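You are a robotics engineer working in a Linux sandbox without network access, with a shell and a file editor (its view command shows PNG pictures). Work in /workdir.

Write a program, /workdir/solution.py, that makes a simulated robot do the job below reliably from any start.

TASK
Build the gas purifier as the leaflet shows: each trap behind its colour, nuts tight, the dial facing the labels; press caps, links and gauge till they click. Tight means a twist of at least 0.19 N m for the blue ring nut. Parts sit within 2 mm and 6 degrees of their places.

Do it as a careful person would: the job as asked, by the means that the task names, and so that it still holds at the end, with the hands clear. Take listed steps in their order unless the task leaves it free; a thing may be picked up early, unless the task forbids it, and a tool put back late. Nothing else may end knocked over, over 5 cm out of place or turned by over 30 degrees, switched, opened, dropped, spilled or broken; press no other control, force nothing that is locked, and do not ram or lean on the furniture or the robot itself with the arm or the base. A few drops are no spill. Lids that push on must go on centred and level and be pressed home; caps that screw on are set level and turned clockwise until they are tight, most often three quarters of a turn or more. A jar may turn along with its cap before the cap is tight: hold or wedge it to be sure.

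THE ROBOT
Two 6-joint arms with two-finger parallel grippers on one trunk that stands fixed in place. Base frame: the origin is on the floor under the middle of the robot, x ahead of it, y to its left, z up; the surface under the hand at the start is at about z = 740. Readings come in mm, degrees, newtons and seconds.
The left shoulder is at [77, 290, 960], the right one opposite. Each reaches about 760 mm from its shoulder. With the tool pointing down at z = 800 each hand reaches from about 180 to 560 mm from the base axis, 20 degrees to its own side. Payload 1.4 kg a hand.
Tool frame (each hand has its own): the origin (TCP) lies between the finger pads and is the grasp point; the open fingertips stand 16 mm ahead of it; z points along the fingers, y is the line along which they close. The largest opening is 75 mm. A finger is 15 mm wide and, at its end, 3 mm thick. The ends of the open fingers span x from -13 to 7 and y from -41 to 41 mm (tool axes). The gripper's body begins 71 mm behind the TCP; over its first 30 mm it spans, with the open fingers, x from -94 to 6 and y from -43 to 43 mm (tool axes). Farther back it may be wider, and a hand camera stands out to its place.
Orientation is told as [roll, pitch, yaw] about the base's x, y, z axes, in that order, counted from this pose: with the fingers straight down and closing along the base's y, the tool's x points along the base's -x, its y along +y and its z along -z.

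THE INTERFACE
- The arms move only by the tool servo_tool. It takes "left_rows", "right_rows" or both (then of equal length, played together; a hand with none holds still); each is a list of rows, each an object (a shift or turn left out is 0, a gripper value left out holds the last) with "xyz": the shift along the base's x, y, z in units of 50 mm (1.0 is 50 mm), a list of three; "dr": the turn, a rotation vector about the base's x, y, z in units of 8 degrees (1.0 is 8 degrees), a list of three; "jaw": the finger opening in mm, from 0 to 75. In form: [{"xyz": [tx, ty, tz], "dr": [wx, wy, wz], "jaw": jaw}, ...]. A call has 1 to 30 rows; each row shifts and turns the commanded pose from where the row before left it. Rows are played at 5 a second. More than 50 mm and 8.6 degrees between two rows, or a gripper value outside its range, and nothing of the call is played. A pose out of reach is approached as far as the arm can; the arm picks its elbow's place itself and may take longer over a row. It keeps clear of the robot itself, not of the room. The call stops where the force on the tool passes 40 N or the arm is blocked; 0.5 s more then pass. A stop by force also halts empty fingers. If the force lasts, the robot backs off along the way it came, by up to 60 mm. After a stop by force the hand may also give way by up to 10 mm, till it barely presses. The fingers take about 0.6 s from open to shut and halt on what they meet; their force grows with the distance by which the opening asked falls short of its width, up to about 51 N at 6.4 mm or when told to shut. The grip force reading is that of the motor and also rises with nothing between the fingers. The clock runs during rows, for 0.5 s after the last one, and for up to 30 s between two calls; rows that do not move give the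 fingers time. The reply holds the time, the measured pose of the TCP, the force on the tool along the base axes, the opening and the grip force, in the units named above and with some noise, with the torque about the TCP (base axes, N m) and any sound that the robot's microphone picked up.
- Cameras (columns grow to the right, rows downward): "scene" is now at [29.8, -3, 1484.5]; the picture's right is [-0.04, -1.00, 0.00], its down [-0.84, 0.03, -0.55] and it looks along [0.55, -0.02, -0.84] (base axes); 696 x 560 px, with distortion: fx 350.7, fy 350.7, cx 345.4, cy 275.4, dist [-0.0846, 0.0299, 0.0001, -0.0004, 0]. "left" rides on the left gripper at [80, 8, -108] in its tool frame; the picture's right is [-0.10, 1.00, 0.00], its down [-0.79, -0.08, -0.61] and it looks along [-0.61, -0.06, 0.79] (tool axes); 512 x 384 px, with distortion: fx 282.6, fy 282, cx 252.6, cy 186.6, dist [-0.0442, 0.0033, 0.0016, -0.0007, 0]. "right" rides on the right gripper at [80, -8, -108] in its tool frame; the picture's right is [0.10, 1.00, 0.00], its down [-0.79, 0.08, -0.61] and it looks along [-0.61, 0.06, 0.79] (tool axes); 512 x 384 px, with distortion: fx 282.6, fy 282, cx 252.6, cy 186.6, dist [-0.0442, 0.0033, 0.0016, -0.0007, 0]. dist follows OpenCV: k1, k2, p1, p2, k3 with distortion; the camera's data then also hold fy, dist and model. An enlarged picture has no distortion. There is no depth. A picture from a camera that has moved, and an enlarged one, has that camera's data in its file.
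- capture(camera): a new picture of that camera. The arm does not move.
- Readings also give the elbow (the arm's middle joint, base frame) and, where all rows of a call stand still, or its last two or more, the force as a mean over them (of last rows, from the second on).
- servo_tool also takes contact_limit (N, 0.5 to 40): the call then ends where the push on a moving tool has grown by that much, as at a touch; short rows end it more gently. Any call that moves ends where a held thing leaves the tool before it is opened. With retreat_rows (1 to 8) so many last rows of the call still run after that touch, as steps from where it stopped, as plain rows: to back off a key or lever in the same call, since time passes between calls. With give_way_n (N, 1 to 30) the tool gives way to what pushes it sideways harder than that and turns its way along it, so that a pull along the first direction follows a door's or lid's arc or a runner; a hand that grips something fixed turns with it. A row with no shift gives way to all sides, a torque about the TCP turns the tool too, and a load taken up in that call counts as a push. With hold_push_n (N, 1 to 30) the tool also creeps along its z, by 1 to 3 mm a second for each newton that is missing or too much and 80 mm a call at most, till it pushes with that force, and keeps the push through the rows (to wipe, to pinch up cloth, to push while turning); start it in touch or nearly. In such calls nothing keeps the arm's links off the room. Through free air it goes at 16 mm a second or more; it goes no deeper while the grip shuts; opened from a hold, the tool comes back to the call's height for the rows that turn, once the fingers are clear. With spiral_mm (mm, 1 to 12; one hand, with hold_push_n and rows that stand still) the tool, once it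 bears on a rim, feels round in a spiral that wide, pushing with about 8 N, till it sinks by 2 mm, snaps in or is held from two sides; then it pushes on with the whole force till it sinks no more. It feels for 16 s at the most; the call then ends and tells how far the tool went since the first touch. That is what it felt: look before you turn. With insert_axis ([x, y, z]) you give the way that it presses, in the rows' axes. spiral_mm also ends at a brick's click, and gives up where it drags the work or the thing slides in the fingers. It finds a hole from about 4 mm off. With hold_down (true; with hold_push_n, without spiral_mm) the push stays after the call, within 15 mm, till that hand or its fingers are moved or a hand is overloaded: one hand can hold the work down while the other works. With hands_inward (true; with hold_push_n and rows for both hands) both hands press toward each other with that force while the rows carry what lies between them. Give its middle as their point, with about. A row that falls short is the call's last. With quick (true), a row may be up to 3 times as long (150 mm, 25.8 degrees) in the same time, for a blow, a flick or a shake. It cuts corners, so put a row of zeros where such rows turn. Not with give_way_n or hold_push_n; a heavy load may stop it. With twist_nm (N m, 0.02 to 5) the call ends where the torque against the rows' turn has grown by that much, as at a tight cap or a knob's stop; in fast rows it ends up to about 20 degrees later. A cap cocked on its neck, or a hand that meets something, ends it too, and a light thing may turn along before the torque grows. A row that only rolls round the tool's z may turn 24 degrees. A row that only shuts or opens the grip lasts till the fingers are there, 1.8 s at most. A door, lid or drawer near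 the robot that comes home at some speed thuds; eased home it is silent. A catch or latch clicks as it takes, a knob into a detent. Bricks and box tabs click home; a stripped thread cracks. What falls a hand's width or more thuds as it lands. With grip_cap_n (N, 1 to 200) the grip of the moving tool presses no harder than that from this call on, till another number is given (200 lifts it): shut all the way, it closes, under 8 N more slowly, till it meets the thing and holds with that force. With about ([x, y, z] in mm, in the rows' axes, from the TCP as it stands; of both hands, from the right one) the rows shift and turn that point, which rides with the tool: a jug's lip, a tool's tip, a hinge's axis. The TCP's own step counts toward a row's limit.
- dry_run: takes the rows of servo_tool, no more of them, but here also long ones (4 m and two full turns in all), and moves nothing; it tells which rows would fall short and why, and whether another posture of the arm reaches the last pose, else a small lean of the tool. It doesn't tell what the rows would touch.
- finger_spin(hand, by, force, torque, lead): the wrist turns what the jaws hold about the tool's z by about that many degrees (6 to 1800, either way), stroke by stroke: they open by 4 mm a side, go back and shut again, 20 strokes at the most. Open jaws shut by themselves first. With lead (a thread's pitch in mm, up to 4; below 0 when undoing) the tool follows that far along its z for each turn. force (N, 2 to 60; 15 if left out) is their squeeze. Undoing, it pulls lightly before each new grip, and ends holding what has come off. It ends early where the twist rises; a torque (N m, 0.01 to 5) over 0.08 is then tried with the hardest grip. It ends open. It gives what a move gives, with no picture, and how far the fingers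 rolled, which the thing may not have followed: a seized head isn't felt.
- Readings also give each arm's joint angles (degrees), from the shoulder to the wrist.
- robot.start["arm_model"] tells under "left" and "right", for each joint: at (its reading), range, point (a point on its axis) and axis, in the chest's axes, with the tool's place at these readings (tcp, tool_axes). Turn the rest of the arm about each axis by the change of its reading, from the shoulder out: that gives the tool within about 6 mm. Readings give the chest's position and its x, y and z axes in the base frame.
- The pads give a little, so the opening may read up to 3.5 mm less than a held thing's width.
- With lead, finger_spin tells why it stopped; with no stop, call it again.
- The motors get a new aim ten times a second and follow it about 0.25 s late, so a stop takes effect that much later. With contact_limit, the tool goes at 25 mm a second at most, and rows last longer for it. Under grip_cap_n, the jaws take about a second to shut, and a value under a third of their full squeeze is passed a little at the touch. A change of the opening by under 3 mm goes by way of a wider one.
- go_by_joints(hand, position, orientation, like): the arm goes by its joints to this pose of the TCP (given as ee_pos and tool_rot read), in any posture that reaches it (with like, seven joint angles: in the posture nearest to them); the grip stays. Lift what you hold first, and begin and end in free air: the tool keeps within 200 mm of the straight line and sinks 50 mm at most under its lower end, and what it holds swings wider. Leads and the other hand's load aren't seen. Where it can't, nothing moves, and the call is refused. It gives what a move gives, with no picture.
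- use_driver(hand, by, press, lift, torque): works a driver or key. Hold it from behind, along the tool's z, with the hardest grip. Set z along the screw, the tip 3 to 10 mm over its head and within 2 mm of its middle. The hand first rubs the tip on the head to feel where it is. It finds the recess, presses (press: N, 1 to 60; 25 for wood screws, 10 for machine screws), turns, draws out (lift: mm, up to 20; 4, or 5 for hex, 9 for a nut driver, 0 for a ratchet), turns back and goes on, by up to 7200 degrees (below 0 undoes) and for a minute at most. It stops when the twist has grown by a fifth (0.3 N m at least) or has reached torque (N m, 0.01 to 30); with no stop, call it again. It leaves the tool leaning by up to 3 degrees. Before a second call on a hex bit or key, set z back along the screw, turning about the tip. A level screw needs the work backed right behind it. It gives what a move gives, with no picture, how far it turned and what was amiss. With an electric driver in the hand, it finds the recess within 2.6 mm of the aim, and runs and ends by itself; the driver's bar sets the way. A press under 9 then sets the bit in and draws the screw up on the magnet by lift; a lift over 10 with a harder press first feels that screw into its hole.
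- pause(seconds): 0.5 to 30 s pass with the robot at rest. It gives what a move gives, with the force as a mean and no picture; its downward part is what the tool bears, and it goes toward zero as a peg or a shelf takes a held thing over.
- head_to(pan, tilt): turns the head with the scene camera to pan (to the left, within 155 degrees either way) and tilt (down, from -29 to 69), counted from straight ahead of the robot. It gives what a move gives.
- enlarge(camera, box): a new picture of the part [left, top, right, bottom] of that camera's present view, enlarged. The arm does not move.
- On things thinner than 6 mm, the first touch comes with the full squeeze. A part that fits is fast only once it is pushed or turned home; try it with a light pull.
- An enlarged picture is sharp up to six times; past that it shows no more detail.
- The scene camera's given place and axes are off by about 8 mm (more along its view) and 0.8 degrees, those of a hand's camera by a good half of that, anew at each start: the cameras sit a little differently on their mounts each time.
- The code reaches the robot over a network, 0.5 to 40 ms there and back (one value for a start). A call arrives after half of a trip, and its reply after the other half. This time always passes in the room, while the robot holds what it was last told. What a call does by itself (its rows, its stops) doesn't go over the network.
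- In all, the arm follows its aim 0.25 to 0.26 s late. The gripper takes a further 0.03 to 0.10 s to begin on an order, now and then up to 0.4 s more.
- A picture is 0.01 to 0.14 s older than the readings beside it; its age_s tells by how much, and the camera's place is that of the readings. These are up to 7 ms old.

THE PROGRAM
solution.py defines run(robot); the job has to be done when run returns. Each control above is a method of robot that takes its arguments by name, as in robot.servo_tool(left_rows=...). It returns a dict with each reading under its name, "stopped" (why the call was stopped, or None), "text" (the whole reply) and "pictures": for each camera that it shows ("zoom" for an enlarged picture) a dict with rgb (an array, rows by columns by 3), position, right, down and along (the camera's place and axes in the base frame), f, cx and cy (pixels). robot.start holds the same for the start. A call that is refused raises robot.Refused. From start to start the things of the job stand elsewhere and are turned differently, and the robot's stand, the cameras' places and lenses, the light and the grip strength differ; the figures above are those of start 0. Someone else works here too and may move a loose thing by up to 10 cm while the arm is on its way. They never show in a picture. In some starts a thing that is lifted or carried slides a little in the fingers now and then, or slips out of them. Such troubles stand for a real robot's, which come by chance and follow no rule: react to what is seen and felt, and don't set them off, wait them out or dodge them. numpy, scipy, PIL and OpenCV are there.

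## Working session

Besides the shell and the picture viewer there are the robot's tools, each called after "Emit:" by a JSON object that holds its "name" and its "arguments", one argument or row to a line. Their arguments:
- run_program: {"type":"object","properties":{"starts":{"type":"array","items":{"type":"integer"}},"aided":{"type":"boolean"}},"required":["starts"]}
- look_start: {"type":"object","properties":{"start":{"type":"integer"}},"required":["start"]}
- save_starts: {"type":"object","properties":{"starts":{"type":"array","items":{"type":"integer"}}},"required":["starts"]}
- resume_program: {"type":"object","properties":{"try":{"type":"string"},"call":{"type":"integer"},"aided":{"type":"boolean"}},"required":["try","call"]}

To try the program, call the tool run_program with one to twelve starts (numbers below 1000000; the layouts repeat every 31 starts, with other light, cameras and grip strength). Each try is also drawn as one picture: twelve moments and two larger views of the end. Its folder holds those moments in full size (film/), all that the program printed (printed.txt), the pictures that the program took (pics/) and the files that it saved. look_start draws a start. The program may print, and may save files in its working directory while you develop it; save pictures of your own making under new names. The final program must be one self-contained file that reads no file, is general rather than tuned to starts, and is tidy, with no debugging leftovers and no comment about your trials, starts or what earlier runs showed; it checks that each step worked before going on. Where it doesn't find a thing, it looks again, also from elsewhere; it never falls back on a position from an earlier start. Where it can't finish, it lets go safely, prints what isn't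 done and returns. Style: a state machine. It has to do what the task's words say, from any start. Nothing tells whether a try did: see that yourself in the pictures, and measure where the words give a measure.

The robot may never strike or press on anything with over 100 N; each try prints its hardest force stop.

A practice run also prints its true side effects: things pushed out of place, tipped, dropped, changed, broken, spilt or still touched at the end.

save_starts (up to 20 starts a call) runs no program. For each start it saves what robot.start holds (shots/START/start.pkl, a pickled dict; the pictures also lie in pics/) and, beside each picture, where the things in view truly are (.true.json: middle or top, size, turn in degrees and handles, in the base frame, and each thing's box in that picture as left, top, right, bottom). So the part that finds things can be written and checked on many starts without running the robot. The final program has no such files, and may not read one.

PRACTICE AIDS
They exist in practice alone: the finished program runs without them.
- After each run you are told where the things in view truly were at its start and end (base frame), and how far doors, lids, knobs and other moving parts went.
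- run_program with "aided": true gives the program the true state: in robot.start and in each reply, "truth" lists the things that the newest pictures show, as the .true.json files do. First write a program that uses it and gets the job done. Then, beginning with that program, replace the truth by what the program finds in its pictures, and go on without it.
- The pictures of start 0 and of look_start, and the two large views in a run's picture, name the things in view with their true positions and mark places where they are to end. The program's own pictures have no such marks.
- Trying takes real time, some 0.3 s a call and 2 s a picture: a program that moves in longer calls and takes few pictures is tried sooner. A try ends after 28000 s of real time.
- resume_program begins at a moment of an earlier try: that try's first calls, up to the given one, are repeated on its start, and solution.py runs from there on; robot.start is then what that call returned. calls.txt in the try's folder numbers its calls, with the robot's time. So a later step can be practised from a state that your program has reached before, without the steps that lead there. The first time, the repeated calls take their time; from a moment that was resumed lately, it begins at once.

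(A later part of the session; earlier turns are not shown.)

View /tmp/a.jpg

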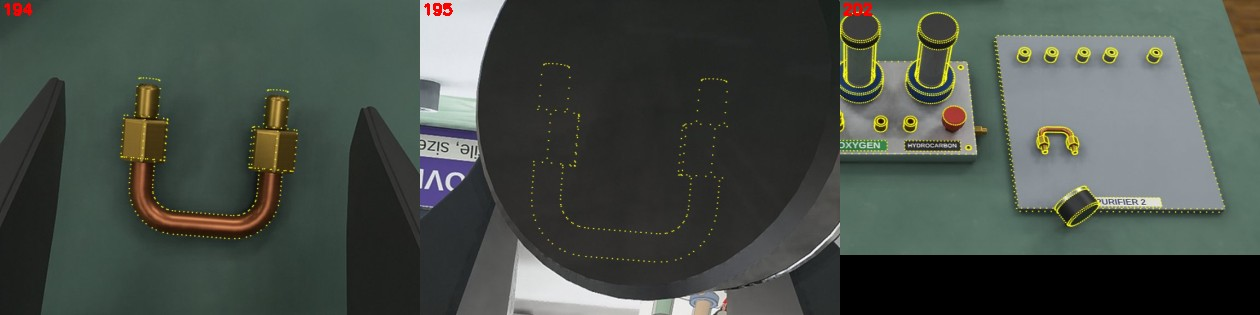

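```bash
cd /workdir; for r in runs/039_*; do awk -v r=${r##*start} '/^MOVE/{g=($2=="gauge"||$2=="link");if(g){p=$0;sub(/.*\] p/,"p",p);split(p,a," ");printf "%s%s %s %s %s%s",(n++?" | ":r": "),substr($2,1,1) substr($3,1,1),$5,a[1],substr(a[2],1,1),substr($4,5)}} g&&/-link|-gauge/{printf " FELL"} g&&/SETBACK/{printf " SB"} END{print ""}' $r/log.txt; done | cut -c1-420; W=135 ./R 039_start99 1255 1325 9 | sed 's/ true.*//' | sed -n '/MOVE link/,$p'
```

```text
103: lr g82 p14>0 t0.3 | lr g82 p13>0 t0.3 | lr g82 p0>0 t9.5 | ll g70 p36>36 s7.9 SB | ll g70 p36>36 t12.5 | lr g105 p48>48 s10.0 | lr g10 p9>8 s4.9 | gr g9 p1>0 t2.5 FELL | gr g154 p41>48 t6.4 FELL | gr g155 p36>54 t6.3 FELL | gr g201 p37>55 t7.9 | gr g170 p0>0 s1.2
108: lr g87 p26>25 s3.3 | ll g1 p17>17 t16.4 | ll g17 p41>54 t8.0 | lr g80 p20>20 s2.7 | gr g151 p37>31 s4.2 | gr g151 p31>31 s3.7
109: lr g80 p21>20 s2.9 FELL | lr g87 p27>25 s3.7 SB FELL | gr g8 p41>15 t7.7 FELL | gr g97 p42>50 t13.4 | gr g143 p42>48 t12.1 FELL | gl g154 p41>49 s7.4 SB
111: lr g82 p2>0 t0.1 | gr g9 p23>0 t0.4 | gr g9 p0>0 t0.0 | lr g80 p20>20 s2.8 | lr g20 p17>5 t16.2 | ll g28 p47>48 t11.2 SB | ll g28 p47>48 t7.9 SB | ll g28 p47>48 t8.0 SB | ll g28 p47>48 t8.0 SB | ll g28 p47>48 t8.0 SB | ll g28 p47>48 t8.1 SB | ll g28 p47>47 t18.4 | lr g28 p47>48 t12.0 SB
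113: lr g80 p20>20 s2.8 | lr g80 p20>20 s3.5 | gr g9 p0>0 t5.0 SB | gr g35 p41>24 t6.7 | gl g150 p24>24 s3.3
116: lr g78 p35>33 t6.0 | lr g87 p25>25 s3.4 | lr g80 p22>20 s3.0 | gr g10 p8>8 t5.2 | gl g31 p15>15 s3.5
117: lr g82 p1>0 t0.0 | lr g82 p0>0 t5.0 | ll g87 p25>25 s3.5 SB | ll g87 p25>25 s4.2 | lr g101 p50>48 t8.8 SB | lr g101 p50>48 t9.5 SB | ll g80 p21>20 s2.8 | gr g221 p41>40 t13.9 FELL | gr g155 p36>54 t12.3 | gl g197 p34>34 s7.4 SB | gl g154 p48>48 s7.7 | gl g199 p44>46 s9.6
119: gl g61 p51>51 t11.7 | ll g84 p20>20 s2.8 | lr g82 p2>0 t4.6 | ll g84 p20>20 s3.0 | gr g32 p0>0 t4.7 | gl g150 p24>24 s3.2
93: ll g106 p52>52 t7.6 | lr g87 p25>25 s3.5 | lr g20 p12>5 t15.8 | lr g17 p41>54 t10.4 FELL | lr g21 p8>15 t16.0 | lr g17 p41>54 t10.4 FELL | lr g21 p8>15 t16.0 | lr g17 p41>54 t10.4 FELL | lr g21 p8>15 t16.0 | lr g17 p41>54 t10.4 FELL | lr g21 p8>15 t16.0 | lr g17 p41>54 t10.4 FELL | lr g21 p8>15 t16.0 | lr g17 p41>54 t10.4 FELL | lr g21 p7>15 t16.0 | lr g17 p41>54 t10.4 FELL
95: lr g82 p2>0 t4.4 | ll g80 p20>20 s2.7 | lr g97 p33>31 t5.8 | ll g80 p20>20 s2.7 | gr g153 p44>44 t9.0 | gl g151 p31>31 s4.4 SB | gl g152 p38>38 s5.5
96: lr g98 p37>36 s5.8 | lr g98 p38>36 s6.0 | gr g10 p8>8 t2.6 | gl g170 p0>0 s1.0
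99: ll g66 p36>36 s8.3 SB SB SB SB SB SB SB SB
MOVE link left cost8.3 g66 [617 14 760] p36>36 seat [473 142 762] 
 reconsider [616.6 13.6 760]/0(0.20) [616.1 13.5 760]/0(0.26) #157
 #158 approach 0.69/93 [0.5 -0.1 -1.2][-0.1 -0 -0.4]
 gap 5.10
 see_load #159 0.65/82 [-3.2 -0.3 -0.6][-4.8 1.1 -2.4] 
INSERT c1284
 miss [-1.7 2.4 11.9][0.2 1 0.2] #160 0.51/77 F [0.5 0.5 0.9] 
 miss [-0.3 -0.4 9.5][0.6 1.2 0.2] #161 0.60/69 F [-0.9 3.7 6.3] 
 miss [-0.1 -0.2 9][0.1 0.6 -0.1] #162 0.61/71 F [-1.7 2.3 6.8] 
 miss [-0.1 -0.1 8.6][0 0.5 -0.1] #163 0.61/72 F [-1.2 3 7.7] 
 miss [-0.1 -0.2 8.5][0 0.7 -0] #164 0.63/72 F [-2 2.8 7.2] 
 miss [-0 0.2 2.5][0.2 0.7 -0.2] #165 0.60/72 F [-0.1 0.2 4.1] 
PRESS c1302
 ! heard: snap
 miss [0.1 0.2 0.9][0 0.2 0.2] #166 0.59/73 F [-0.9 2.1 7.4] 
 HOME link left 66 [-0.5 0.4 -0.6]
SETBACK RELEASE a pose is out of reach gap18.1
 #168 check 0.65/171 [0 0.3 0.1][-0.2 0.2 1.8]
SETBACK CHOOSE no hand can get at the link gap31.1
```

```bash
cd /workdir; cat dev/q.py; ls runs/039_start99 | head; sed -n 1304,1312p runs/039_start99/calls.txt | cut -c1-250; python3 dev/q.py 039_start99 1296 1318 left
```

```text
import sys;sys.path.insert(0,'/workdir/dev')
from lib import *
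def qs(run,a,b_,side):
    b=snapshot(run,a);arm=[x for x in b.arms if x.side==side][0];last=0
    for c,f in zooms(run).items():
        if a<=c<b_:
            T=cam_of(f[:-4]+'.json')
            if T[2,3]>1400 or norm(T-last)<.2: continue
            last=T;T=T@inverse(arm.given_mount);print(c,(solve(arm.sign,T)/DEG).round(1),T[:3,3].round(1))
if __name__=='__main__': qs(sys.argv[1],int(sys.argv[2]),int(sys.argv[3]),sys.argv[4])
calls.txt
d
film
film.png
log.txt
pics
printed.txt
s
solution.py
v
1304 1424.5 s enlarge
1305 1424.6 s enlarge
1306 1426.0 s servo_tool
1307 1427.7 s servo_tool
1308 1428.5 s go_by_joints
1309 1429.8 s servo_tool
1310 1430.9 s servo_tool
1311 1431.9 s servo_tool
1312 1433.0 s servo_tool
1296 [ -6.   29.6  34.8  -7.4 -26.8 -97.2] [471.3 142.1 827.7]
1298 [ -6.1  29.5  34.9  -7.5 -26.6 -97.3] [471.2 141.9 827.8]
1301 [ -6.1  30.2  35.3  -8.6 -26.3 -97. ] [470.8 142.5 822.7]
1304 [ -6.1  30.4  35.5  -9.2 -26.3 -97.1] [470.3 142.3 821.3]
1314 [ -6.   23.3  36.1  -1.4 -25.7 -97.1] [459.9 145.6 851.2]
```

```bash
cd /workdir; W=135 ./R 039_start95 1620 1700 9 | sed 's/ true.*//' | sed -n '/MOVE/,$p'; W=135 ./R 039_start117 1575 1700 9 | sed 's/ true.*//' | sed -n '/MOVE/,$p' | grep -v "^ gap"
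```

```text
MOVE gauge left cost5.5 g152 [563 113 791] p38>38 seat [561 112 762] 
 reconsider [563.4 112.5 790.9]/0(0.21) [563.3 112.6 790.9]/0(0.27) #208
 #209 approach 0.63/215 [-1.7 0.6 2.7][0.1 0.1 -0.1]
 ! heard: snap
 ! heard: pop
 gap 38.70
 see_load #210 0.58/213 [0.3 0.1 0.4][-0.4 -0.1 0.8] 
INSERT c1670
 miss [-1.7 2.2 12][-0 1 -0.5] #211 0.62/213 F [-2 1.4 -0.2] 
 ! heard: snap
 #213 check 0.54/202 [0.2 0.6 0.8][-0.3 0.3 1.6]
FINISH c1690
END cpu 83.64 MB 213
MOVE link left cost3.5 g87 [419 -141 760] p25>25 seat [566 76 762] 
 #180 approach 0.66/191 [1.4 -0.6 -1.4][-0.1 -0.1 -0.9]
 see_load #181 0.62/127 [-0.4 0.2 -1.6][3.6 -2.2 -1.6] 
INSERT c1590
 miss [-0.4 3.9 14.6][0.4 0.5 0.1] #182 0.63/118 F [-1 0.3 -0.7] 
 miss [0.2 0.3 2.1][0.8 1.5 0.3] #183 0.72/96 F [0.1 0.1 1.5] 
PRESS c1596
SETBACK PRESS the link does not click gap4.9
 ! heard: pop
MOVE link left cost4.2 g87 [566 76 784] p25>25 seat [566 75 762] 
 see_load #185 0.65/123 [-0.1 0.3 0.4][2.5 -2.9 -0.6] 
INSERT c1619
 miss [-1.2 3.4 12.4][0.4 0.7 -0] #186 0.63/113 F [0.3 -0.5 0.8] 
 ! heard: snap
 #188 check 0.69/147 [0 0 0.2][-0.4 0 0.1]
MOVE link right cost8.8 g101 [748 -265 760] p50>48 table [420 240 740] 
 #191 approach 0.00/0 [0 0 0][0 0 0]
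SETBACK APPROACH the link is not where it was gap22.1
 plate 0.61 +link[748 -265 761]/2(0.47) #192
MOVE link right cost9.5 g101 [748 -265 761] p50>48 table [420 240 740] 
 reconsider [748.3 -264.5 760.5]/2(0.47) [742.4 -262.3 766.4]/0(0.15) #194
 #195 approach 0.27/24 [-0.8 -1.6 0.1][-0 -0.1 6]
 see_load #196 0.44/118 [2.2 -1 5.2][5.7 -5.4 -1.7] 
SET_DOWN c1672
 miss [-0 0.8 2.3][1 -1.9 0.9] #197 0.50/132 F [-2 -2.8 0.6] 
 miss [1.1 -2.3 4.8][0.8 -3.9 0.1] #198 0.54/126 F [-0.1 0.1 0.4] 
 miss [-0.3 -1.6 1.3][0.8 -3.9 0.6] #199 0.47/124 F [-0.3 -2.4 0.8] 
 miss [-1.5 1 1][0.6 -3.6 0.5] #200 0.50/119 F [-0.6 0.4 1] 
 miss [0.4 -0.4 0.2][-0.4 -2.9 0.5] #201 0.52/119 F [0.2 -0.4 0.6] 
 miss [0.9 -0.2 2.3][-0.9 -0.7 0.3] #202 0.54/124 F [-0.2 0.2 0.5] 
SETBACK SET_DOWN the straight way is out of reach gap28.7
 plate 0.61 +link[419 236 761]/2(0.44) #203
```

```bash
cd /workdir && ls && wc -l src/*
```

```text
L
R
S
V
__pycache__
dev
mk
mont.py
pics
runs
shots
solution.py
src
start0
sv
   100 src/10_geometry.py
   112 src/20_shape.py
   251 src/30_view.py
   128 src/40_kinematics.py
   324 src/45_arm.py
   259 src/50_things.py
    51 src/55_plan.py
   437 src/60_scene.py
   303 src/70_planner.py
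   604 src/80_builder.py
  2569 total
```

```bash
cd /workdir && sed -n 1,620p src/80_builder.py
```

```text
# ---------------------------------------------------------------- the state machine

THREAD, NUT_TRAVEL, TIGHT = 1.5, 4.5, 0.5
MOST_SETBACKS, MOST_MOVES, MOST_DABS = 12, 14, 20


class State(Enum):
    SURVEY = auto()
    LOOK = auto()
    CALIBRATE = auto()
    CHOOSE = auto()
    INSPECT = auto()
    SEARCH = auto()
    APPROACH = auto()
    GRASP = auto()
    SLIDE = auto()
    RAKE = auto()
    CARRY = auto()
    SET_DOWN = auto()
    INSERT = auto()
    PRESS = auto()
    RELEASE = auto()
    CHECK = auto()
    TIGHTEN = auto()
    RECOVER = auto()
    FINISH = auto()
    END = auto()


DEEDS = {State.APPROACH: "take", State.GRASP: "take", State.CARRY: "fit", State.INSERT: "fit", State.PRESS: "fit",
         State.CHECK: "fit", State.TIGHTEN: "turn"}


def way_out(tool):
    """The direction nearest to straight up in which open fingers come off a thing."""
    return unit(EZ - tool[2, 1] * tool[:3, 1])


def round_about(thing, factor):
    return thing.middle + factor * (thing.corners - thing.middle)


class Hunch:
    """Where an opening may lie round its measured place; the doubt is greatest along the camera's line of sight."""
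    REACH, STEP = 4.5, 0.25

    def __init__(self, sight):
        ticks = np.arange(-self.REACH, self.REACH + 0.01, self.STEP)
        self.spots = np.stack(np.meshgrid(ticks, ticks), -1)
        spread = 0.75 ** 2 * np.eye(2) + 1.8 ** 2 * np.outer(sight[:2], sight[:2])
        self.chance = np.exp(-0.5 * np.sum(self.spots @ np.linalg.inv(spread) * self.spots, -1))

    def rule_out(self, spot):
        self.chance *= 1 - 0.8 * np.exp(-np.sum((self.spots - spot) ** 2, -1))

    def best(self):
        return self.spots.reshape(-1, 2)[cv2.GaussianBlur(self.chance, (0, 0), 0.8 / self.STEP).argmax()]


class Builder:
    """Builds the purifier. Each state is the method of its name, which returns the next state or raises a Setback."""

    def __init__(self, robot):
        self.link = Link(robot)
        self.arms = [Arm(self.link, side) for side in ("left", "right")]
        self.scene = Scene(self.link)
        self.planner = Planner(self.scene, self.arms)
        self.steps = leaflet()
        self.unsure, self.prepared, self.plate_goal = list(self.arms), False, None
        self.move, self.grip, self.bias = None, np.eye(4), np.zeros(3)
        self.setbacks, self.moves, self.stuck, self.trouble, self.inspected = 0, 0, 0, "", True

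    def run(self, state=State.SURVEY):
        while state is not State.END:
            try:
                state = getattr(self, state.name.lower())()
            except (Setback, ValueError, IndexError, cv2.error) as setback:
                state = self.note(state, setback)

    def note(self, state, setback):
        """Counts a setback and makes the grasp or the place that led to it dearer."""
        move, self.trouble = self.move, str(setback)
        self.setbacks, self.stuck = self.setbacks + 1, self.stuck + 1 if state is State.RECOVER else 0
        self.inspected = state is State.INSPECT
        if state is State.SET_DOWN:
            self.planner.shunned.append(drum(10, -50, 50, shift(move.goal[:3, 3])))
        if state in DEEDS:
            move.thing.examined = False
            self.planner.grudge(move.thing.kind, DEEDS[state])[self.arms.index(move.arm), move.grasp] += 0.6
        return State.RECOVER if self.setbacks < 2 * MOST_SETBACKS else State.FINISH

    def pending(self):
        """The jobs of the leaflet's first unfinished step: one that is begun first, then the farthest."""
        jobs = next(filter(None, ([job for job in step if not job.done] for step in self.steps)), [])
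        return sorted(jobs, key=lambda job: (not job.thing, -(self.scene.plate.pose @ job.seat)[0, 3]))

    def accept(self, job, thing):
        """Counts a part as sitting at its seat."""
        job.thing = thing
        self.scene.fitted.append(thing)
        return State.LOOK if job.kind is NUT else self.complete(job)

    def complete(self, job):
        job.done, self.setbacks, self.moves = True, 0, 0
        self.planner.grudges, self.planner.shunned = {}, []
        return State.LOOK

    # ---- what is in the hand

    @property
    def load(self):
        """The held thing, at the pose that follows from the hand's."""
        thing = self.move.thing
        thing.pose = self.move.arm.tool @ self.grip
        return thing

    def hold(self, move):
        self.planner.carried, self.scene.held = move, [move.thing] if move else []
        if move:
            self.link.sounds.clear()

    def gripping(self):
        return -5 < self.move.arm.gap - self.move.thing.kind.widths[self.move.grasp] < 2 and self.move.arm.gap > 3

    def clicked(self):
        """Whether the held thing has been heard to click home, and not to pop out since."""
        sounds = [sound for sound in self.link.sounds if any(word in sound for word in ("snap", "click", "pop"))]
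        return bool(sounds) and "pop" not in sounds[-1]

    def see_load(self, first=False):
        """Measures how the held thing sits in the fingers; at first, the gauge's case may have rolled in them."""
        thing, tool = self.load, self.move.arm.tool
        if not self.gripping():
            raise Setback(f"the {thing.kind.name} has slipped")
        view = self.move.arm.look(round_about(thing, 1.45 if first else 1.3))
        guesses = [(0, (1.5, 0.3, 1.5), (1, 1.5, 0.3), 0)]
        if first:
            rolls = range(-24, 25, 6) if thing.kind is GAUGE else [0]
            guesses = [(roll, (2.5, 0.5, 2.5), (4, 4, 1.5), (roll / 100) ** 2) for roll in rolls]
            guesses.append((0, (5, 0.5, 6), (4, 15, 3), 0.07))
        found = []
        for roll, mm, degrees, handicap in guesses:
            guess = Thing(thing.kind, thing.pose @ about(DIAL, turn(roll * DEG * EY)))
            fit = self.scene.locate(view, guess, carry(tool, 9 * EZ), belief(mm, degrees, tool[:3, :3]))
            found.append(((fit.score - 0.2 - handicap) * fit.count, fit.score, fit.motion @ guess.pose))
        _, score, T = max(found, key=lambda entry: entry[0])
        if score > 0.25:
            self.grip = inverse(tool) @ T
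        return score > 0.25

    def find_goal(self):
        """Learns where the hand is from what its camera sees round the held thing's goal."""
        scene, arm, job = self.scene, self.move.arm, self.move.job
        on_plate = job and arm.sees(arm.tool, carry(scene.plate.pose, PLATE.shape.points)) > 0.15
        landmarks = scene.landmarks(*scene.loose, *scene.boards) if on_plate else scene.landmarks()
        if not arm.fix(landmarks, [self.load.body]) and on_plate:
            raise Setback("the plate is not where it was")

    def miss(self):
        """By how much the held thing is off its goal, as the hand's camera sees it: a shift and a turn."""
        self.see_load()
        self.find_goal()
        return screw_of(self.load.pose @ inverse(self.move.goal), self.move.goal[:3, 3])

    def tool_for(self, height):
        """The tool's pose that brings the held thing to a height above its goal, as straight as the joints allow."""
        arm, goal = self.move.arm, shift(self.bias + height * EZ) @ self.move.goal
        askew = turn_of((self.move.thing.kind.grasps[self.move.grasp] @ self.grip)[:3, :3])
        for share in np.linspace(0, 1, 6):
            left = np.r_[share * askew[:2], askew[2] * (1 if self.move.thing.kind.round else share)]
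            T = goal @ pose(turn(left)) @ inverse(self.grip)
            if leeway(arm.joints_for(T)) > DEG:
                break
        return T

    def hover(self, height):
        """Brings the held thing to a height above its goal and learns what the arm misses that by."""
        self.move.arm.run_up(self.tool_for(height))
        miss = self.miss() - height * np.eye(6)[2]
        if miss[2] > 8 or norm(miss[:2]) > 14:
            raise Setback(f"the {self.load.kind.name} does not get to its place")
        self.bias -= 0.7 * np.clip(miss[:3], -4, 4)
        return miss

    def altitude(self):
        """How far the held thing's lowest point is above where it will rest."""
        return self.load.corners[:, 2].min() - carry(self.move.goal, self.load.kind.corners)[:, 2].min()

    def touch_down(self):
        """Lowers the held thing till it bears on the table."""
        arm = self.move.arm
        for deeper in (9, 12, 16):
            arm.run_up(self.tool_for(7), deeper)
            self.miss()
            if self.altitude() < (8 if arm.reading("ft_force")[2] > 1.5 else 2):
                arm.relax()
                return True
        return False

    def poise(self):
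        """Brings a thing that is to stand on its pins level and just over the table, so that it drops straight."""
        for slack in (1, 1, 1.2, 1.4, 1.7, 2, 20):
            lean, push = norm(self.hover(1.2)[3:5]), self.move.arm.reading("ft_force")[2]
            if lean < 0.8 * DEG * slack and push < 1.3 * slack and self.altitude() < min(2.2 * slack, 5):
                return True
            self.bias[2] += 0.3 * np.clip(push - 1, 0, 5)
        return False

    def push(self, force):
        """Presses the held thing down with a force."""
        arm = self.move.arm
        path = [arm.joints_for(shift(0, 0, -1) @ arm.tool)] * 3
        arm.follow(path, arm.loads(path, -force * EZ, carry(self.grip, 5 * EZ)), rest=1)

    def let_go(self, spare, height):
        arm = self.move.arm
        arm.open(arm.gap + 1 + spare)
        self.hold(None)
        arm.glide(shift(12 * way_out(arm.tool)) @ arm.tool, 6)
        arm.rise(height - 12)

    def nearest_arm(self, point):
        return min(self.arms, key=lambda arm: norm(arm.root - point))

    def view_from(self, arm, point, distance, elevation, aside):
        """Turns a hand's camera on a point, from as near to the given distance and direction as it can."""
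        azimuth, room = heading(point - arm.root) + aside * arm.sign * DEG, self.scene.room()
        self.arms[arm is self.arms[0]].park(room)
        axes = leaning_hand(azimuth, (70 - elevation) * DEG)
        sight = turn(azimuth * EZ) @ turn(elevation * DEG * EY) @ EX
        for extra in range(0, 200, 20):
            T = shift(point - distance * sight + extra * EZ - carry(axes, arm.mount[:3, 3])) @ axes
            q = np.clip(arm.joints_for(T), LOWEST + 5 * DEG, HIGHEST - 5 * DEG)
            if clearance(arm.balls(q, arm.gap), room.floors + room.solids) > 35:
                break
        arm.travel(room, q)
        arm.play((), rest=1)
        return arm.fix(self.scene.landmarks())

    # ---- states

    def survey(self):
        for arm in self.arms:
            arm.sweep([arm.home])
        self.scene.survey()
        return State.LOOK

    def look(self):
        scene, carried = self.scene, self.planner.carried
        if carried:
            carried.arm.travel(scene.room(), carried.arm.above(carried.tool, 130), carry(self.grip, carried.thing.kind.corners))
        for arm in () if carried else self.arms:
            arm.park(scene.room())
        before = scene.plate.corners
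        scene.update(carried.arm.screens() if carried else ())
        if norm(scene.plate.corners - before, axis=1).max() > 20:
            self.prepared, self.plate_goal = len(scene.fitted) > 3, None
        for tower in zip(*self.steps[1:4]):
            if tower[0].done and not tower[-1].done and not scene.still_there(scene.view, copy(tower[0].thing)):
                for job in tower:
                    scene.fitted = [thing for thing in scene.fitted if thing is not job.thing]
                    job.thing, job.done, job.turned = None, False, 0.0
                raise Setback(f"the {tower[0].kind.name} has left its socket")
        return State.CALIBRATE if self.unsure and not carried else State.CHOOSE

    def calibrate(self):
        """Learns where an arm's hand truly is, from views of the plate and of the board on its side."""
        arm, plate = self.unsure[0], self.scene.plate
        board = min(self.scene.boards + [plate], key=lambda thing: norm(thing.middle - arm.root))
        arm.forget()
        arm.open(WIDEST)
        swerve = 12 * np.sin(2.0 * self.setbacks)
        fingers, found = arm.find_fingers(), []
        for thing, *where in ((plate, 340, 62, 0), (board, 300, 66, 20), (board, 280, 42, -25), (plate, 270, 45, -25),
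                              (plate, 260, 55, 30)):
            found.append(self.view_from(arm, thing.middle, *np.add(where, (0, 0, swerve))))
            fingers = fingers or arm.find_fingers()
        if not (fingers and sum(map(bool, found)) >= 4):
            raise Setback(f"the {arm.side} hand's camera does not find the plate")
        self.unsure.remove(arm)
        arm.park(self.scene.room())
        return State.CALIBRATE if self.unsure else State.CHOOSE

    def choose(self):
        planner, jobs = self.planner, self.pending()
        self.moves += 1
        spent = self.setbacks >= MOST_SETBACKS or self.moves > MOST_MOVES + self.setbacks
        if planner.carried:
            thing = planner.carried.thing
            move = planner.fit(jobs[0]) if thing.kind is jobs[0].kind and self.prepared and not spent else None
            move = move or planner.aside(thing, [])
            if not move:
                raise Setback(f"no place for the {thing.kind.name} is in reach")
            self.move = move
            return State.CARRY
        if not jobs or spent:
            return State.FINISH
        if not self.inspected and any(job.kind in self.scene.missing() for job in jobs):
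            return State.INSPECT
        move = None if self.prepared else self.preparation()
        for job in jobs:
            if job.thing and not move:
                move = planner.tighten(job)
            move = move or (None if job.thing else planner.fit(job))
        if not move and any(job.kind in self.scene.missing() for job in jobs):
            return State.SEARCH
        move = move or planner.unblock(jobs[0])
        if not move:
            raise Setback(f"no hand can get at the {jobs[0].kind.name}")
        self.move, move.arm.aim = move, None
        return State.TIGHTEN if move.stroke else State.APPROACH

    def preparation(self):
        """Before the build: slides the plate into easy reach, and brings out parts that would get shut in."""
        if self.plate_goal is None:
            self.plate_goal = self.planner.plate_goal()
        move = (self.plate_goal is not None and self.planner.drag(self.plate_goal)) or self.planner.fetch_early()
        self.prepared = not move or self.moves > MOST_MOVES - 5
        return move

    def inspect(self):
        """Looks whether a lost part has landed at or on one of its seats."""
        scene, self.inspected = self.scene, True
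        for job in self.pending():
            if job.kind in scene.missing() and not job.thing:
                seated = Thing(job.kind, scene.plate.pose @ job.seat)
                arm = self.nearest_arm(scene.plate.middle)
                self.view_from(arm, seated.middle + job.entry / 2 * EZ, 230, 55, 0)
                perched = Thing(job.kind, shift(0, 0, job.entry) @ seated.pose)
                view = arm.look(np.vstack([round_about(seated, 1.8), round_about(perched, 1.8)]))
                thing = best_of([scene.leaning([scene.view, view], copy(guess)) for guess in (seated, perched)])[0]
                if thing.merit > 0.27:
                    if norm(thing.middle - seated.middle) < 4 and thing.pose[2, 2] > np.cos(6 * DEG) and not job.clicks:
                        return self.accept(job, seated)
                    thing.examined = True
                    scene.loose.append(thing)
        return State.LOOK

    def search(self):
        """Looks for missing parts with the hands' cameras: where the head's picture hints at one, then all round."""
        scene, count = self.scene, len(self.scene.loose)
        wanted = [job.kind for job in self.pending()]
        for thing, aside in product([thing for thing in scene.suspects if thing.kind in wanted][:2], (-25, 25)):
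            arm, thing = self.nearest_arm(thing.middle), copy(thing)
            scene.loose.append(thing)
            self.view_from(arm, thing.middle, 220, 68, aside)
            scene.reconsider(arm.look(round_about(thing, 2), 1.4), thing)
            if thing.merit > 0.22 and scene.plausible(thing):
                thing.examined = True
                return State.LOOK
            scene.loose.remove(thing)
        for arm in self.arms:
            places = [scene.plate.middle + (x, 60 * arm.sign, 0) for x in (80, -60)]
            for place, aside in product(places + [(x, 380 * arm.sign, TABLE) for x in (450, 650)], (-30, 30)):
                view = self.view_from(arm, np.array(place), 260, 58, aside)
                scene.search(view or arm.look())
                scene.loose[count:] = [thing for thing in scene.loose[count:] if scene.still_there(scene.view, thing)]
                if len(scene.loose) > count:
                    return State.LOOK
        raise Setback("not found: " + ", ".join(kind.name for kind in scene.missing()))

    def approach(self):
        """Brings the open hand over a thing and measures it from there."""
        scene, move = self.scene, self.move
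        arm, thing, kind = move.arm, move.thing, move.thing.kind
        height = 40 + max(thing.corners[:, 2].max() - move.tool[2, 3] - 10, 0)
        arm.open(kind.widths[move.grasp] + PICK_SPARE)
        arm.travel(scene.room(), arm.above(move.tool, height))
        arm.play((), rest=1)
        wide, before = arm.fix(scene.landmarks()), thing.pose
        if kind is SOCKET:
            if not wide:
                raise Setback("the plate is not where it was")
            return State.GRASP
        plain = thing.upright and thing.merit > 0.4 and kind is not GAUGE and not self.setbacks
        doubtful, thing.examined = not (thing.examined or plain), True
        if doubtful:
            scene.reconsider(arm.look(round_about(thing, 2), 1.4), thing)
        view = arm.look(round_about(thing, 1.5))
        if doubtful and kind in (SLEEVE, *TRAPS):
            scene.find_flange(view, thing)
        if thing.merit > 0.2 and norm(screw_of(thing.pose @ inverse(before), thing.middle) / np.repeat([6, 8 * DEG], 3)) > 1:
            return State.LOOK
        tilt = 0.3 if thing.lean < 2 * DEG else 2.5
        prior = belief((3, 3, 1.2), (tilt, tilt, 5)) + kind.round * belief(1e3, (1e3, 1e3, 0.1), thing.pose[:3, :3])
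        fit = scene.locate(view, thing, thing.middle, prior)
        if fit.score < 0.25:
            scene.loose.remove(thing)
            raise Setback(f"the {kind.name} is not where it was")
        thing.pose = fit.motion @ thing.pose
        move.tool = thing.pose @ inverse(before) @ move.tool
        return State.RAKE if move.rakes else State.GRASP

    def grasp(self):
        move = self.move
        arm, thing = move.arm, move.thing
        if abs(move.tool[2, 1]) > 0.2:
            arm.glide(shift(18 * way_out(move.tool)) @ move.tool, 10)
        arm.glide(move.tool, 10, rest=1)
        landed = inverse(arm.tool) @ move.tool
        arm.shut()
        arm.play((), rest=0 if self.gripping() else 3)
        if not self.gripping():
            raise Setback(f"the fingers missed the {thing.kind.name}")
        self.grip = shift(landed[0, 3], 0, landed[2, 3]) @ inverse(thing.kind.grasps[move.grasp])
        if thing.kind is SOCKET:
            return State.SLIDE
        height = self.planner.lift(thing)
        self.scene.loose.remove(thing)
        self.hold(move)
        arm.rise(height)
        return State.CARRY

    def slide(self):
        """Drags the plate by a socket."""
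        arm = self.move.arm
        goal = self.move.goal @ inverse(self.scene.plate.pose) @ arm.tool
        for force in (8, 9, 10, 11, 12, 13):
            way = goal[:3, 3] - arm.tool[:3, 3]
            if norm(way) < 8:
                break
            path = arm.line(goal, 4)
            arm.follow(path, arm.loads(path, force * unit(way), 13 * EZ), rest=1)
        arm.relax()
        self.let_go(PICK_SPARE, 45)
        self.plate_goal = None
        return State.LOOK

    def rake(self):
        """Lays the shut fingers on a far thing and draws it nearer."""
        move, arm = self.move, self.move.arm
        way = (move.goal - move.thing.pose)[:3, 3] * (1, 1, 0)
        arm.open(0)
        arm.glide(move.tool, 9, rest=1)
        path = arm.line(shift(way) @ move.tool, 4, move.tool)
        path = np.vstack([path[[0, 0, 0]], path])
        arm.follow(path, arm.loads(path, unit(way) - 4 * EZ, TIP * EZ), rest=1)
        arm.rise(60)
        return State.LOOK

    def carry(self):
        """Brings the held thing over its goal; one that sits badly in the fingers has to be taken anew."""
        move, room = self.move, self.scene.room()
        arm, job, self.bias = move.arm, move.job, np.zeros(3)
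        self.hold(move)
        arm.travel(room, arm.above(self.tool_for(job.entry if job else 0), HOVER), carry(self.grip, move.thing.kind.corners))
        arm.play((), rest=1)
        seen = self.see_load(first=True)
        self.find_goal()
        if job:
            q = arm.joints_for(self.tool_for(job.release))
            if not seen or clearance(arm.balls(q, arm.gap), room.solids) < (0.5 if job.kind is SEAL else -2):
                move.job = None
                raise Setback(f"the {job.kind.name} sits badly in the fingers")
        return State.INSERT if job else State.SET_DOWN

    def set_down(self):
        """Sets the thing on the table and lets it go."""
        arm, thing, goal = self.move.arm, self.move.thing, self.move.goal
        self.hover(7)
        if not (self.touch_down() if thing.kind.round or goal[2, 2] < 0.9 else self.poise()):
            raise Setback(f"the {thing.kind.name} does not get down to the table")
        T = self.load.pose
        self.let_go(PICK_SPARE + 6, 45 + max(thing.corners[:, 2].max() - arm.tool[2, 3] - 10, 0))
        thing.pose, thing.examined = shift(*(T - goal)[:2, 3], 0) @ goal, False
        self.scene.loose.append(thing)
        return State.LOOK

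    def insert(self):
        """Dabs the part at its seat, correcting what the camera sees it miss by, till it goes in."""
        arm, job = self.move.arm, self.move.job
        hunch = Hunch(unit(self.load.middle - (arm.tool @ arm.mount)[:3, 3]))
        deeper, force = (8, 3.5) if job.clicks else (7 + job.entry - job.caught, 0)
        self.hover(job.entry + 4)
        for dab in range(MOST_DABS):
            aim = hunch.best()
            arm.run_up(shift(*aim, 0) @ self.tool_for(job.entry + 4), deeper, force, carry(self.grip, 5 * EZ))
            if job.clicks and self.clicked():
                return State.RELEASE
            miss = self.miss()
            if norm(miss[:2]) < (3.5 if miss[2] < job.caught else 0.6 + 0.05 * dab if miss[2] < job.drop else 0):
                break
            hunch.rule_out(miss[:2])
            self.bias[:2] -= 0.5 * np.clip(miss[:2] - aim, -4, 4)
        else:
            raise Setback(f"the {job.kind.name} does not go in")
        if job.caught - job.release > 8:
            arm.glide(self.tool_for(job.release), 6, rest=1)
        return State.PRESS if job.clicks else State.RELEASE

    def press(self):
        for force in (3, 5, 7, 9, 12, 15, 18, 20):
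            self.push(force)
            if self.clicked():
                return State.RELEASE
        raise Setback(f"the {self.move.job.kind.name} does not click")

    def release(self):
        if self.move.job.clicks:
            self.push(1.5)
            if not self.clicked():
                raise Setback(f"the {self.load.kind.name} has popped out")
        else:
            self.move.arm.relax()
        self.let_go(PLACE_SPARE + 2, 40)
        return State.CHECK

    def check(self):
        """Looks whether the part that was let go sits at its seat."""
        scene, move = self.scene, self.move
        arm, job, thing = move.arm, move.job, move.thing
        thing.pose = move.goal
        arm.play((), rest=1)
        arm.fix(scene.landmarks(*scene.loose, *scene.boards), [thing.body])
        if job.clicks and not self.clicked():
            scene.loose.append(thing)
            raise Setback(f"the {job.kind.name} has popped out")
        fit = scene.locate(arm.look(round_about(thing, 1.5)), thing, move.goal[:3, 3],
                           belief((0.3, 0.3, 3), (3, 3, 0.1 if job.kind.round else 3)))
        off = screw_of(fit.motion, move.goal[:3, 3])
        if not job.clicks and (fit.score < 0.2 or off[2] > 4 or norm(off[3:]) > 8 * DEG):
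            raise Setback(f"the {job.kind.name} does not sit at its seat")
        return self.accept(job, thing)

    def tighten(self):
        """Turns a nut clockwise, stroke by stroke, till it resists at the beginning of a stroke."""
        scene, move = self.scene, self.move
        arm, job, nut = move.arm, move.job, move.thing
        opening, landmarks = NUT.widths[move.grasp] + PLACE_SPARE + 2, scene.landmarks(nut, *scene.loose, *scene.boards)

        def tool(angle):
            return shift(0, 0, nut.pose[2, 3] - move.goal[2, 3]) @ about(nut.middle, turn(-angle * EZ)) @ move.tool

        def swing_round(begin, end):
            angles = np.linspace(begin, end, int(abs(end - begin) / (7 * DEG)) + 2)[1:]
            arm.follow(arm.joints_for(np.array([tool(angle) for angle in angles])))

        angle = move.stroke / 2
        arm.open(opening)
        arm.travel(scene.room(), arm.above(tool(angle), 110))
        for height in (30, 0):
            if not arm.fix(landmarks, [nut.body]) and not height:
                raise Setback("the plate is not where it was")
            arm.glide(shift(0, 0, height) @ tool(angle), 10, rest=1)
        resisted = 0
        while resisted < 2:
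            if job.turned > 2 * np.pi * (NUT_TRAVEL / THREAD + 2 + self.setbacks):
                raise Setback("the nut does not get tight")
            swing_round(angle, 0)
            arm.open(0)
            if not self.gripping():
                raise Setback("the fingers missed the nut")
            angle, twist = 0.0, 0.0
            while angle < move.stroke and twist < TIGHT:
                step = min((4 if twist > TIGHT / 2 or resisted else 10) * DEG, move.stroke - angle + 1e-9)
                swing_round(angle, angle + step)
                angle, twist = angle + step, arm.reading("moment")[2]
            job.turned += max(angle - 5 * DEG, DEG)
            resisted = resisted + 1 if twist >= TIGHT else 0
            nut.pose[2, 3] = TABLE + job.seat[2, 3] - min(THREAD * job.turned / (2 * np.pi), NUT_TRAVEL)
            arm.follow([arm.q] * (3 if resisted else 1), jaw=opening)
        swing_round(angle, move.stroke / 2)
        arm.rise(110)
        if job.turned < 2 * np.pi * (NUT_TRAVEL / THREAD - 1 - self.setbacks):
            raise Setback("the nut resists too early")
        return self.complete(job)

    def recover(self):
        """Takes the strain off the arms, lets go of what is not carried, and backs away upward."""
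        if not self.scene.furniture and not self.scene.loose and not self.scene.fitted:
            return State.SURVEY if self.setbacks < 3 else State.FINISH
        if self.planner.carried and self.move.job and self.move.job.clicks and self.clicked():
            return State.RELEASE
        for arm in self.arms:
            if norm(arm.q - arm.home) > 8 * DEG:
                arm.take_aim()
                if self.planner.carried and not self.gripping():
                    self.hold(None)
                if not self.planner.carried and not arm.jaw:
                    arm.open(max(arm.gap, self.move.thing.kind.widths[self.move.grasp]) + PLACE_SPARE)
                level = TABLE + (230 if self.planner.carried else 150)
                arm.rise(np.clip(level - arm.tool[2, 3], 10, 130), min(25 * self.stuck, 75))
        return State.LOOK

    def finish(self):
        """Leaves the hands empty and clear, and tells what is not done."""
        try:
            if self.planner.carried:
                self.move.arm.lower()
                self.let_go(PICK_SPARE, 60)
            for arm in self.arms if self.scene.plate else ():
                arm.park(self.scene.room())
        except Setback as setback:
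            print(f"The hands could not be taken clear: {setback}.")
        left = [job.kind.name for step in self.steps for job in step if not job.done]
        print(f"Not done: {', '.join(left)}. Last trouble: {self.trouble}." if left else "The purifier is built.")
        return State.END


def run(robot):
    cv2.setNumThreads(1)
    Builder(robot).run()
```

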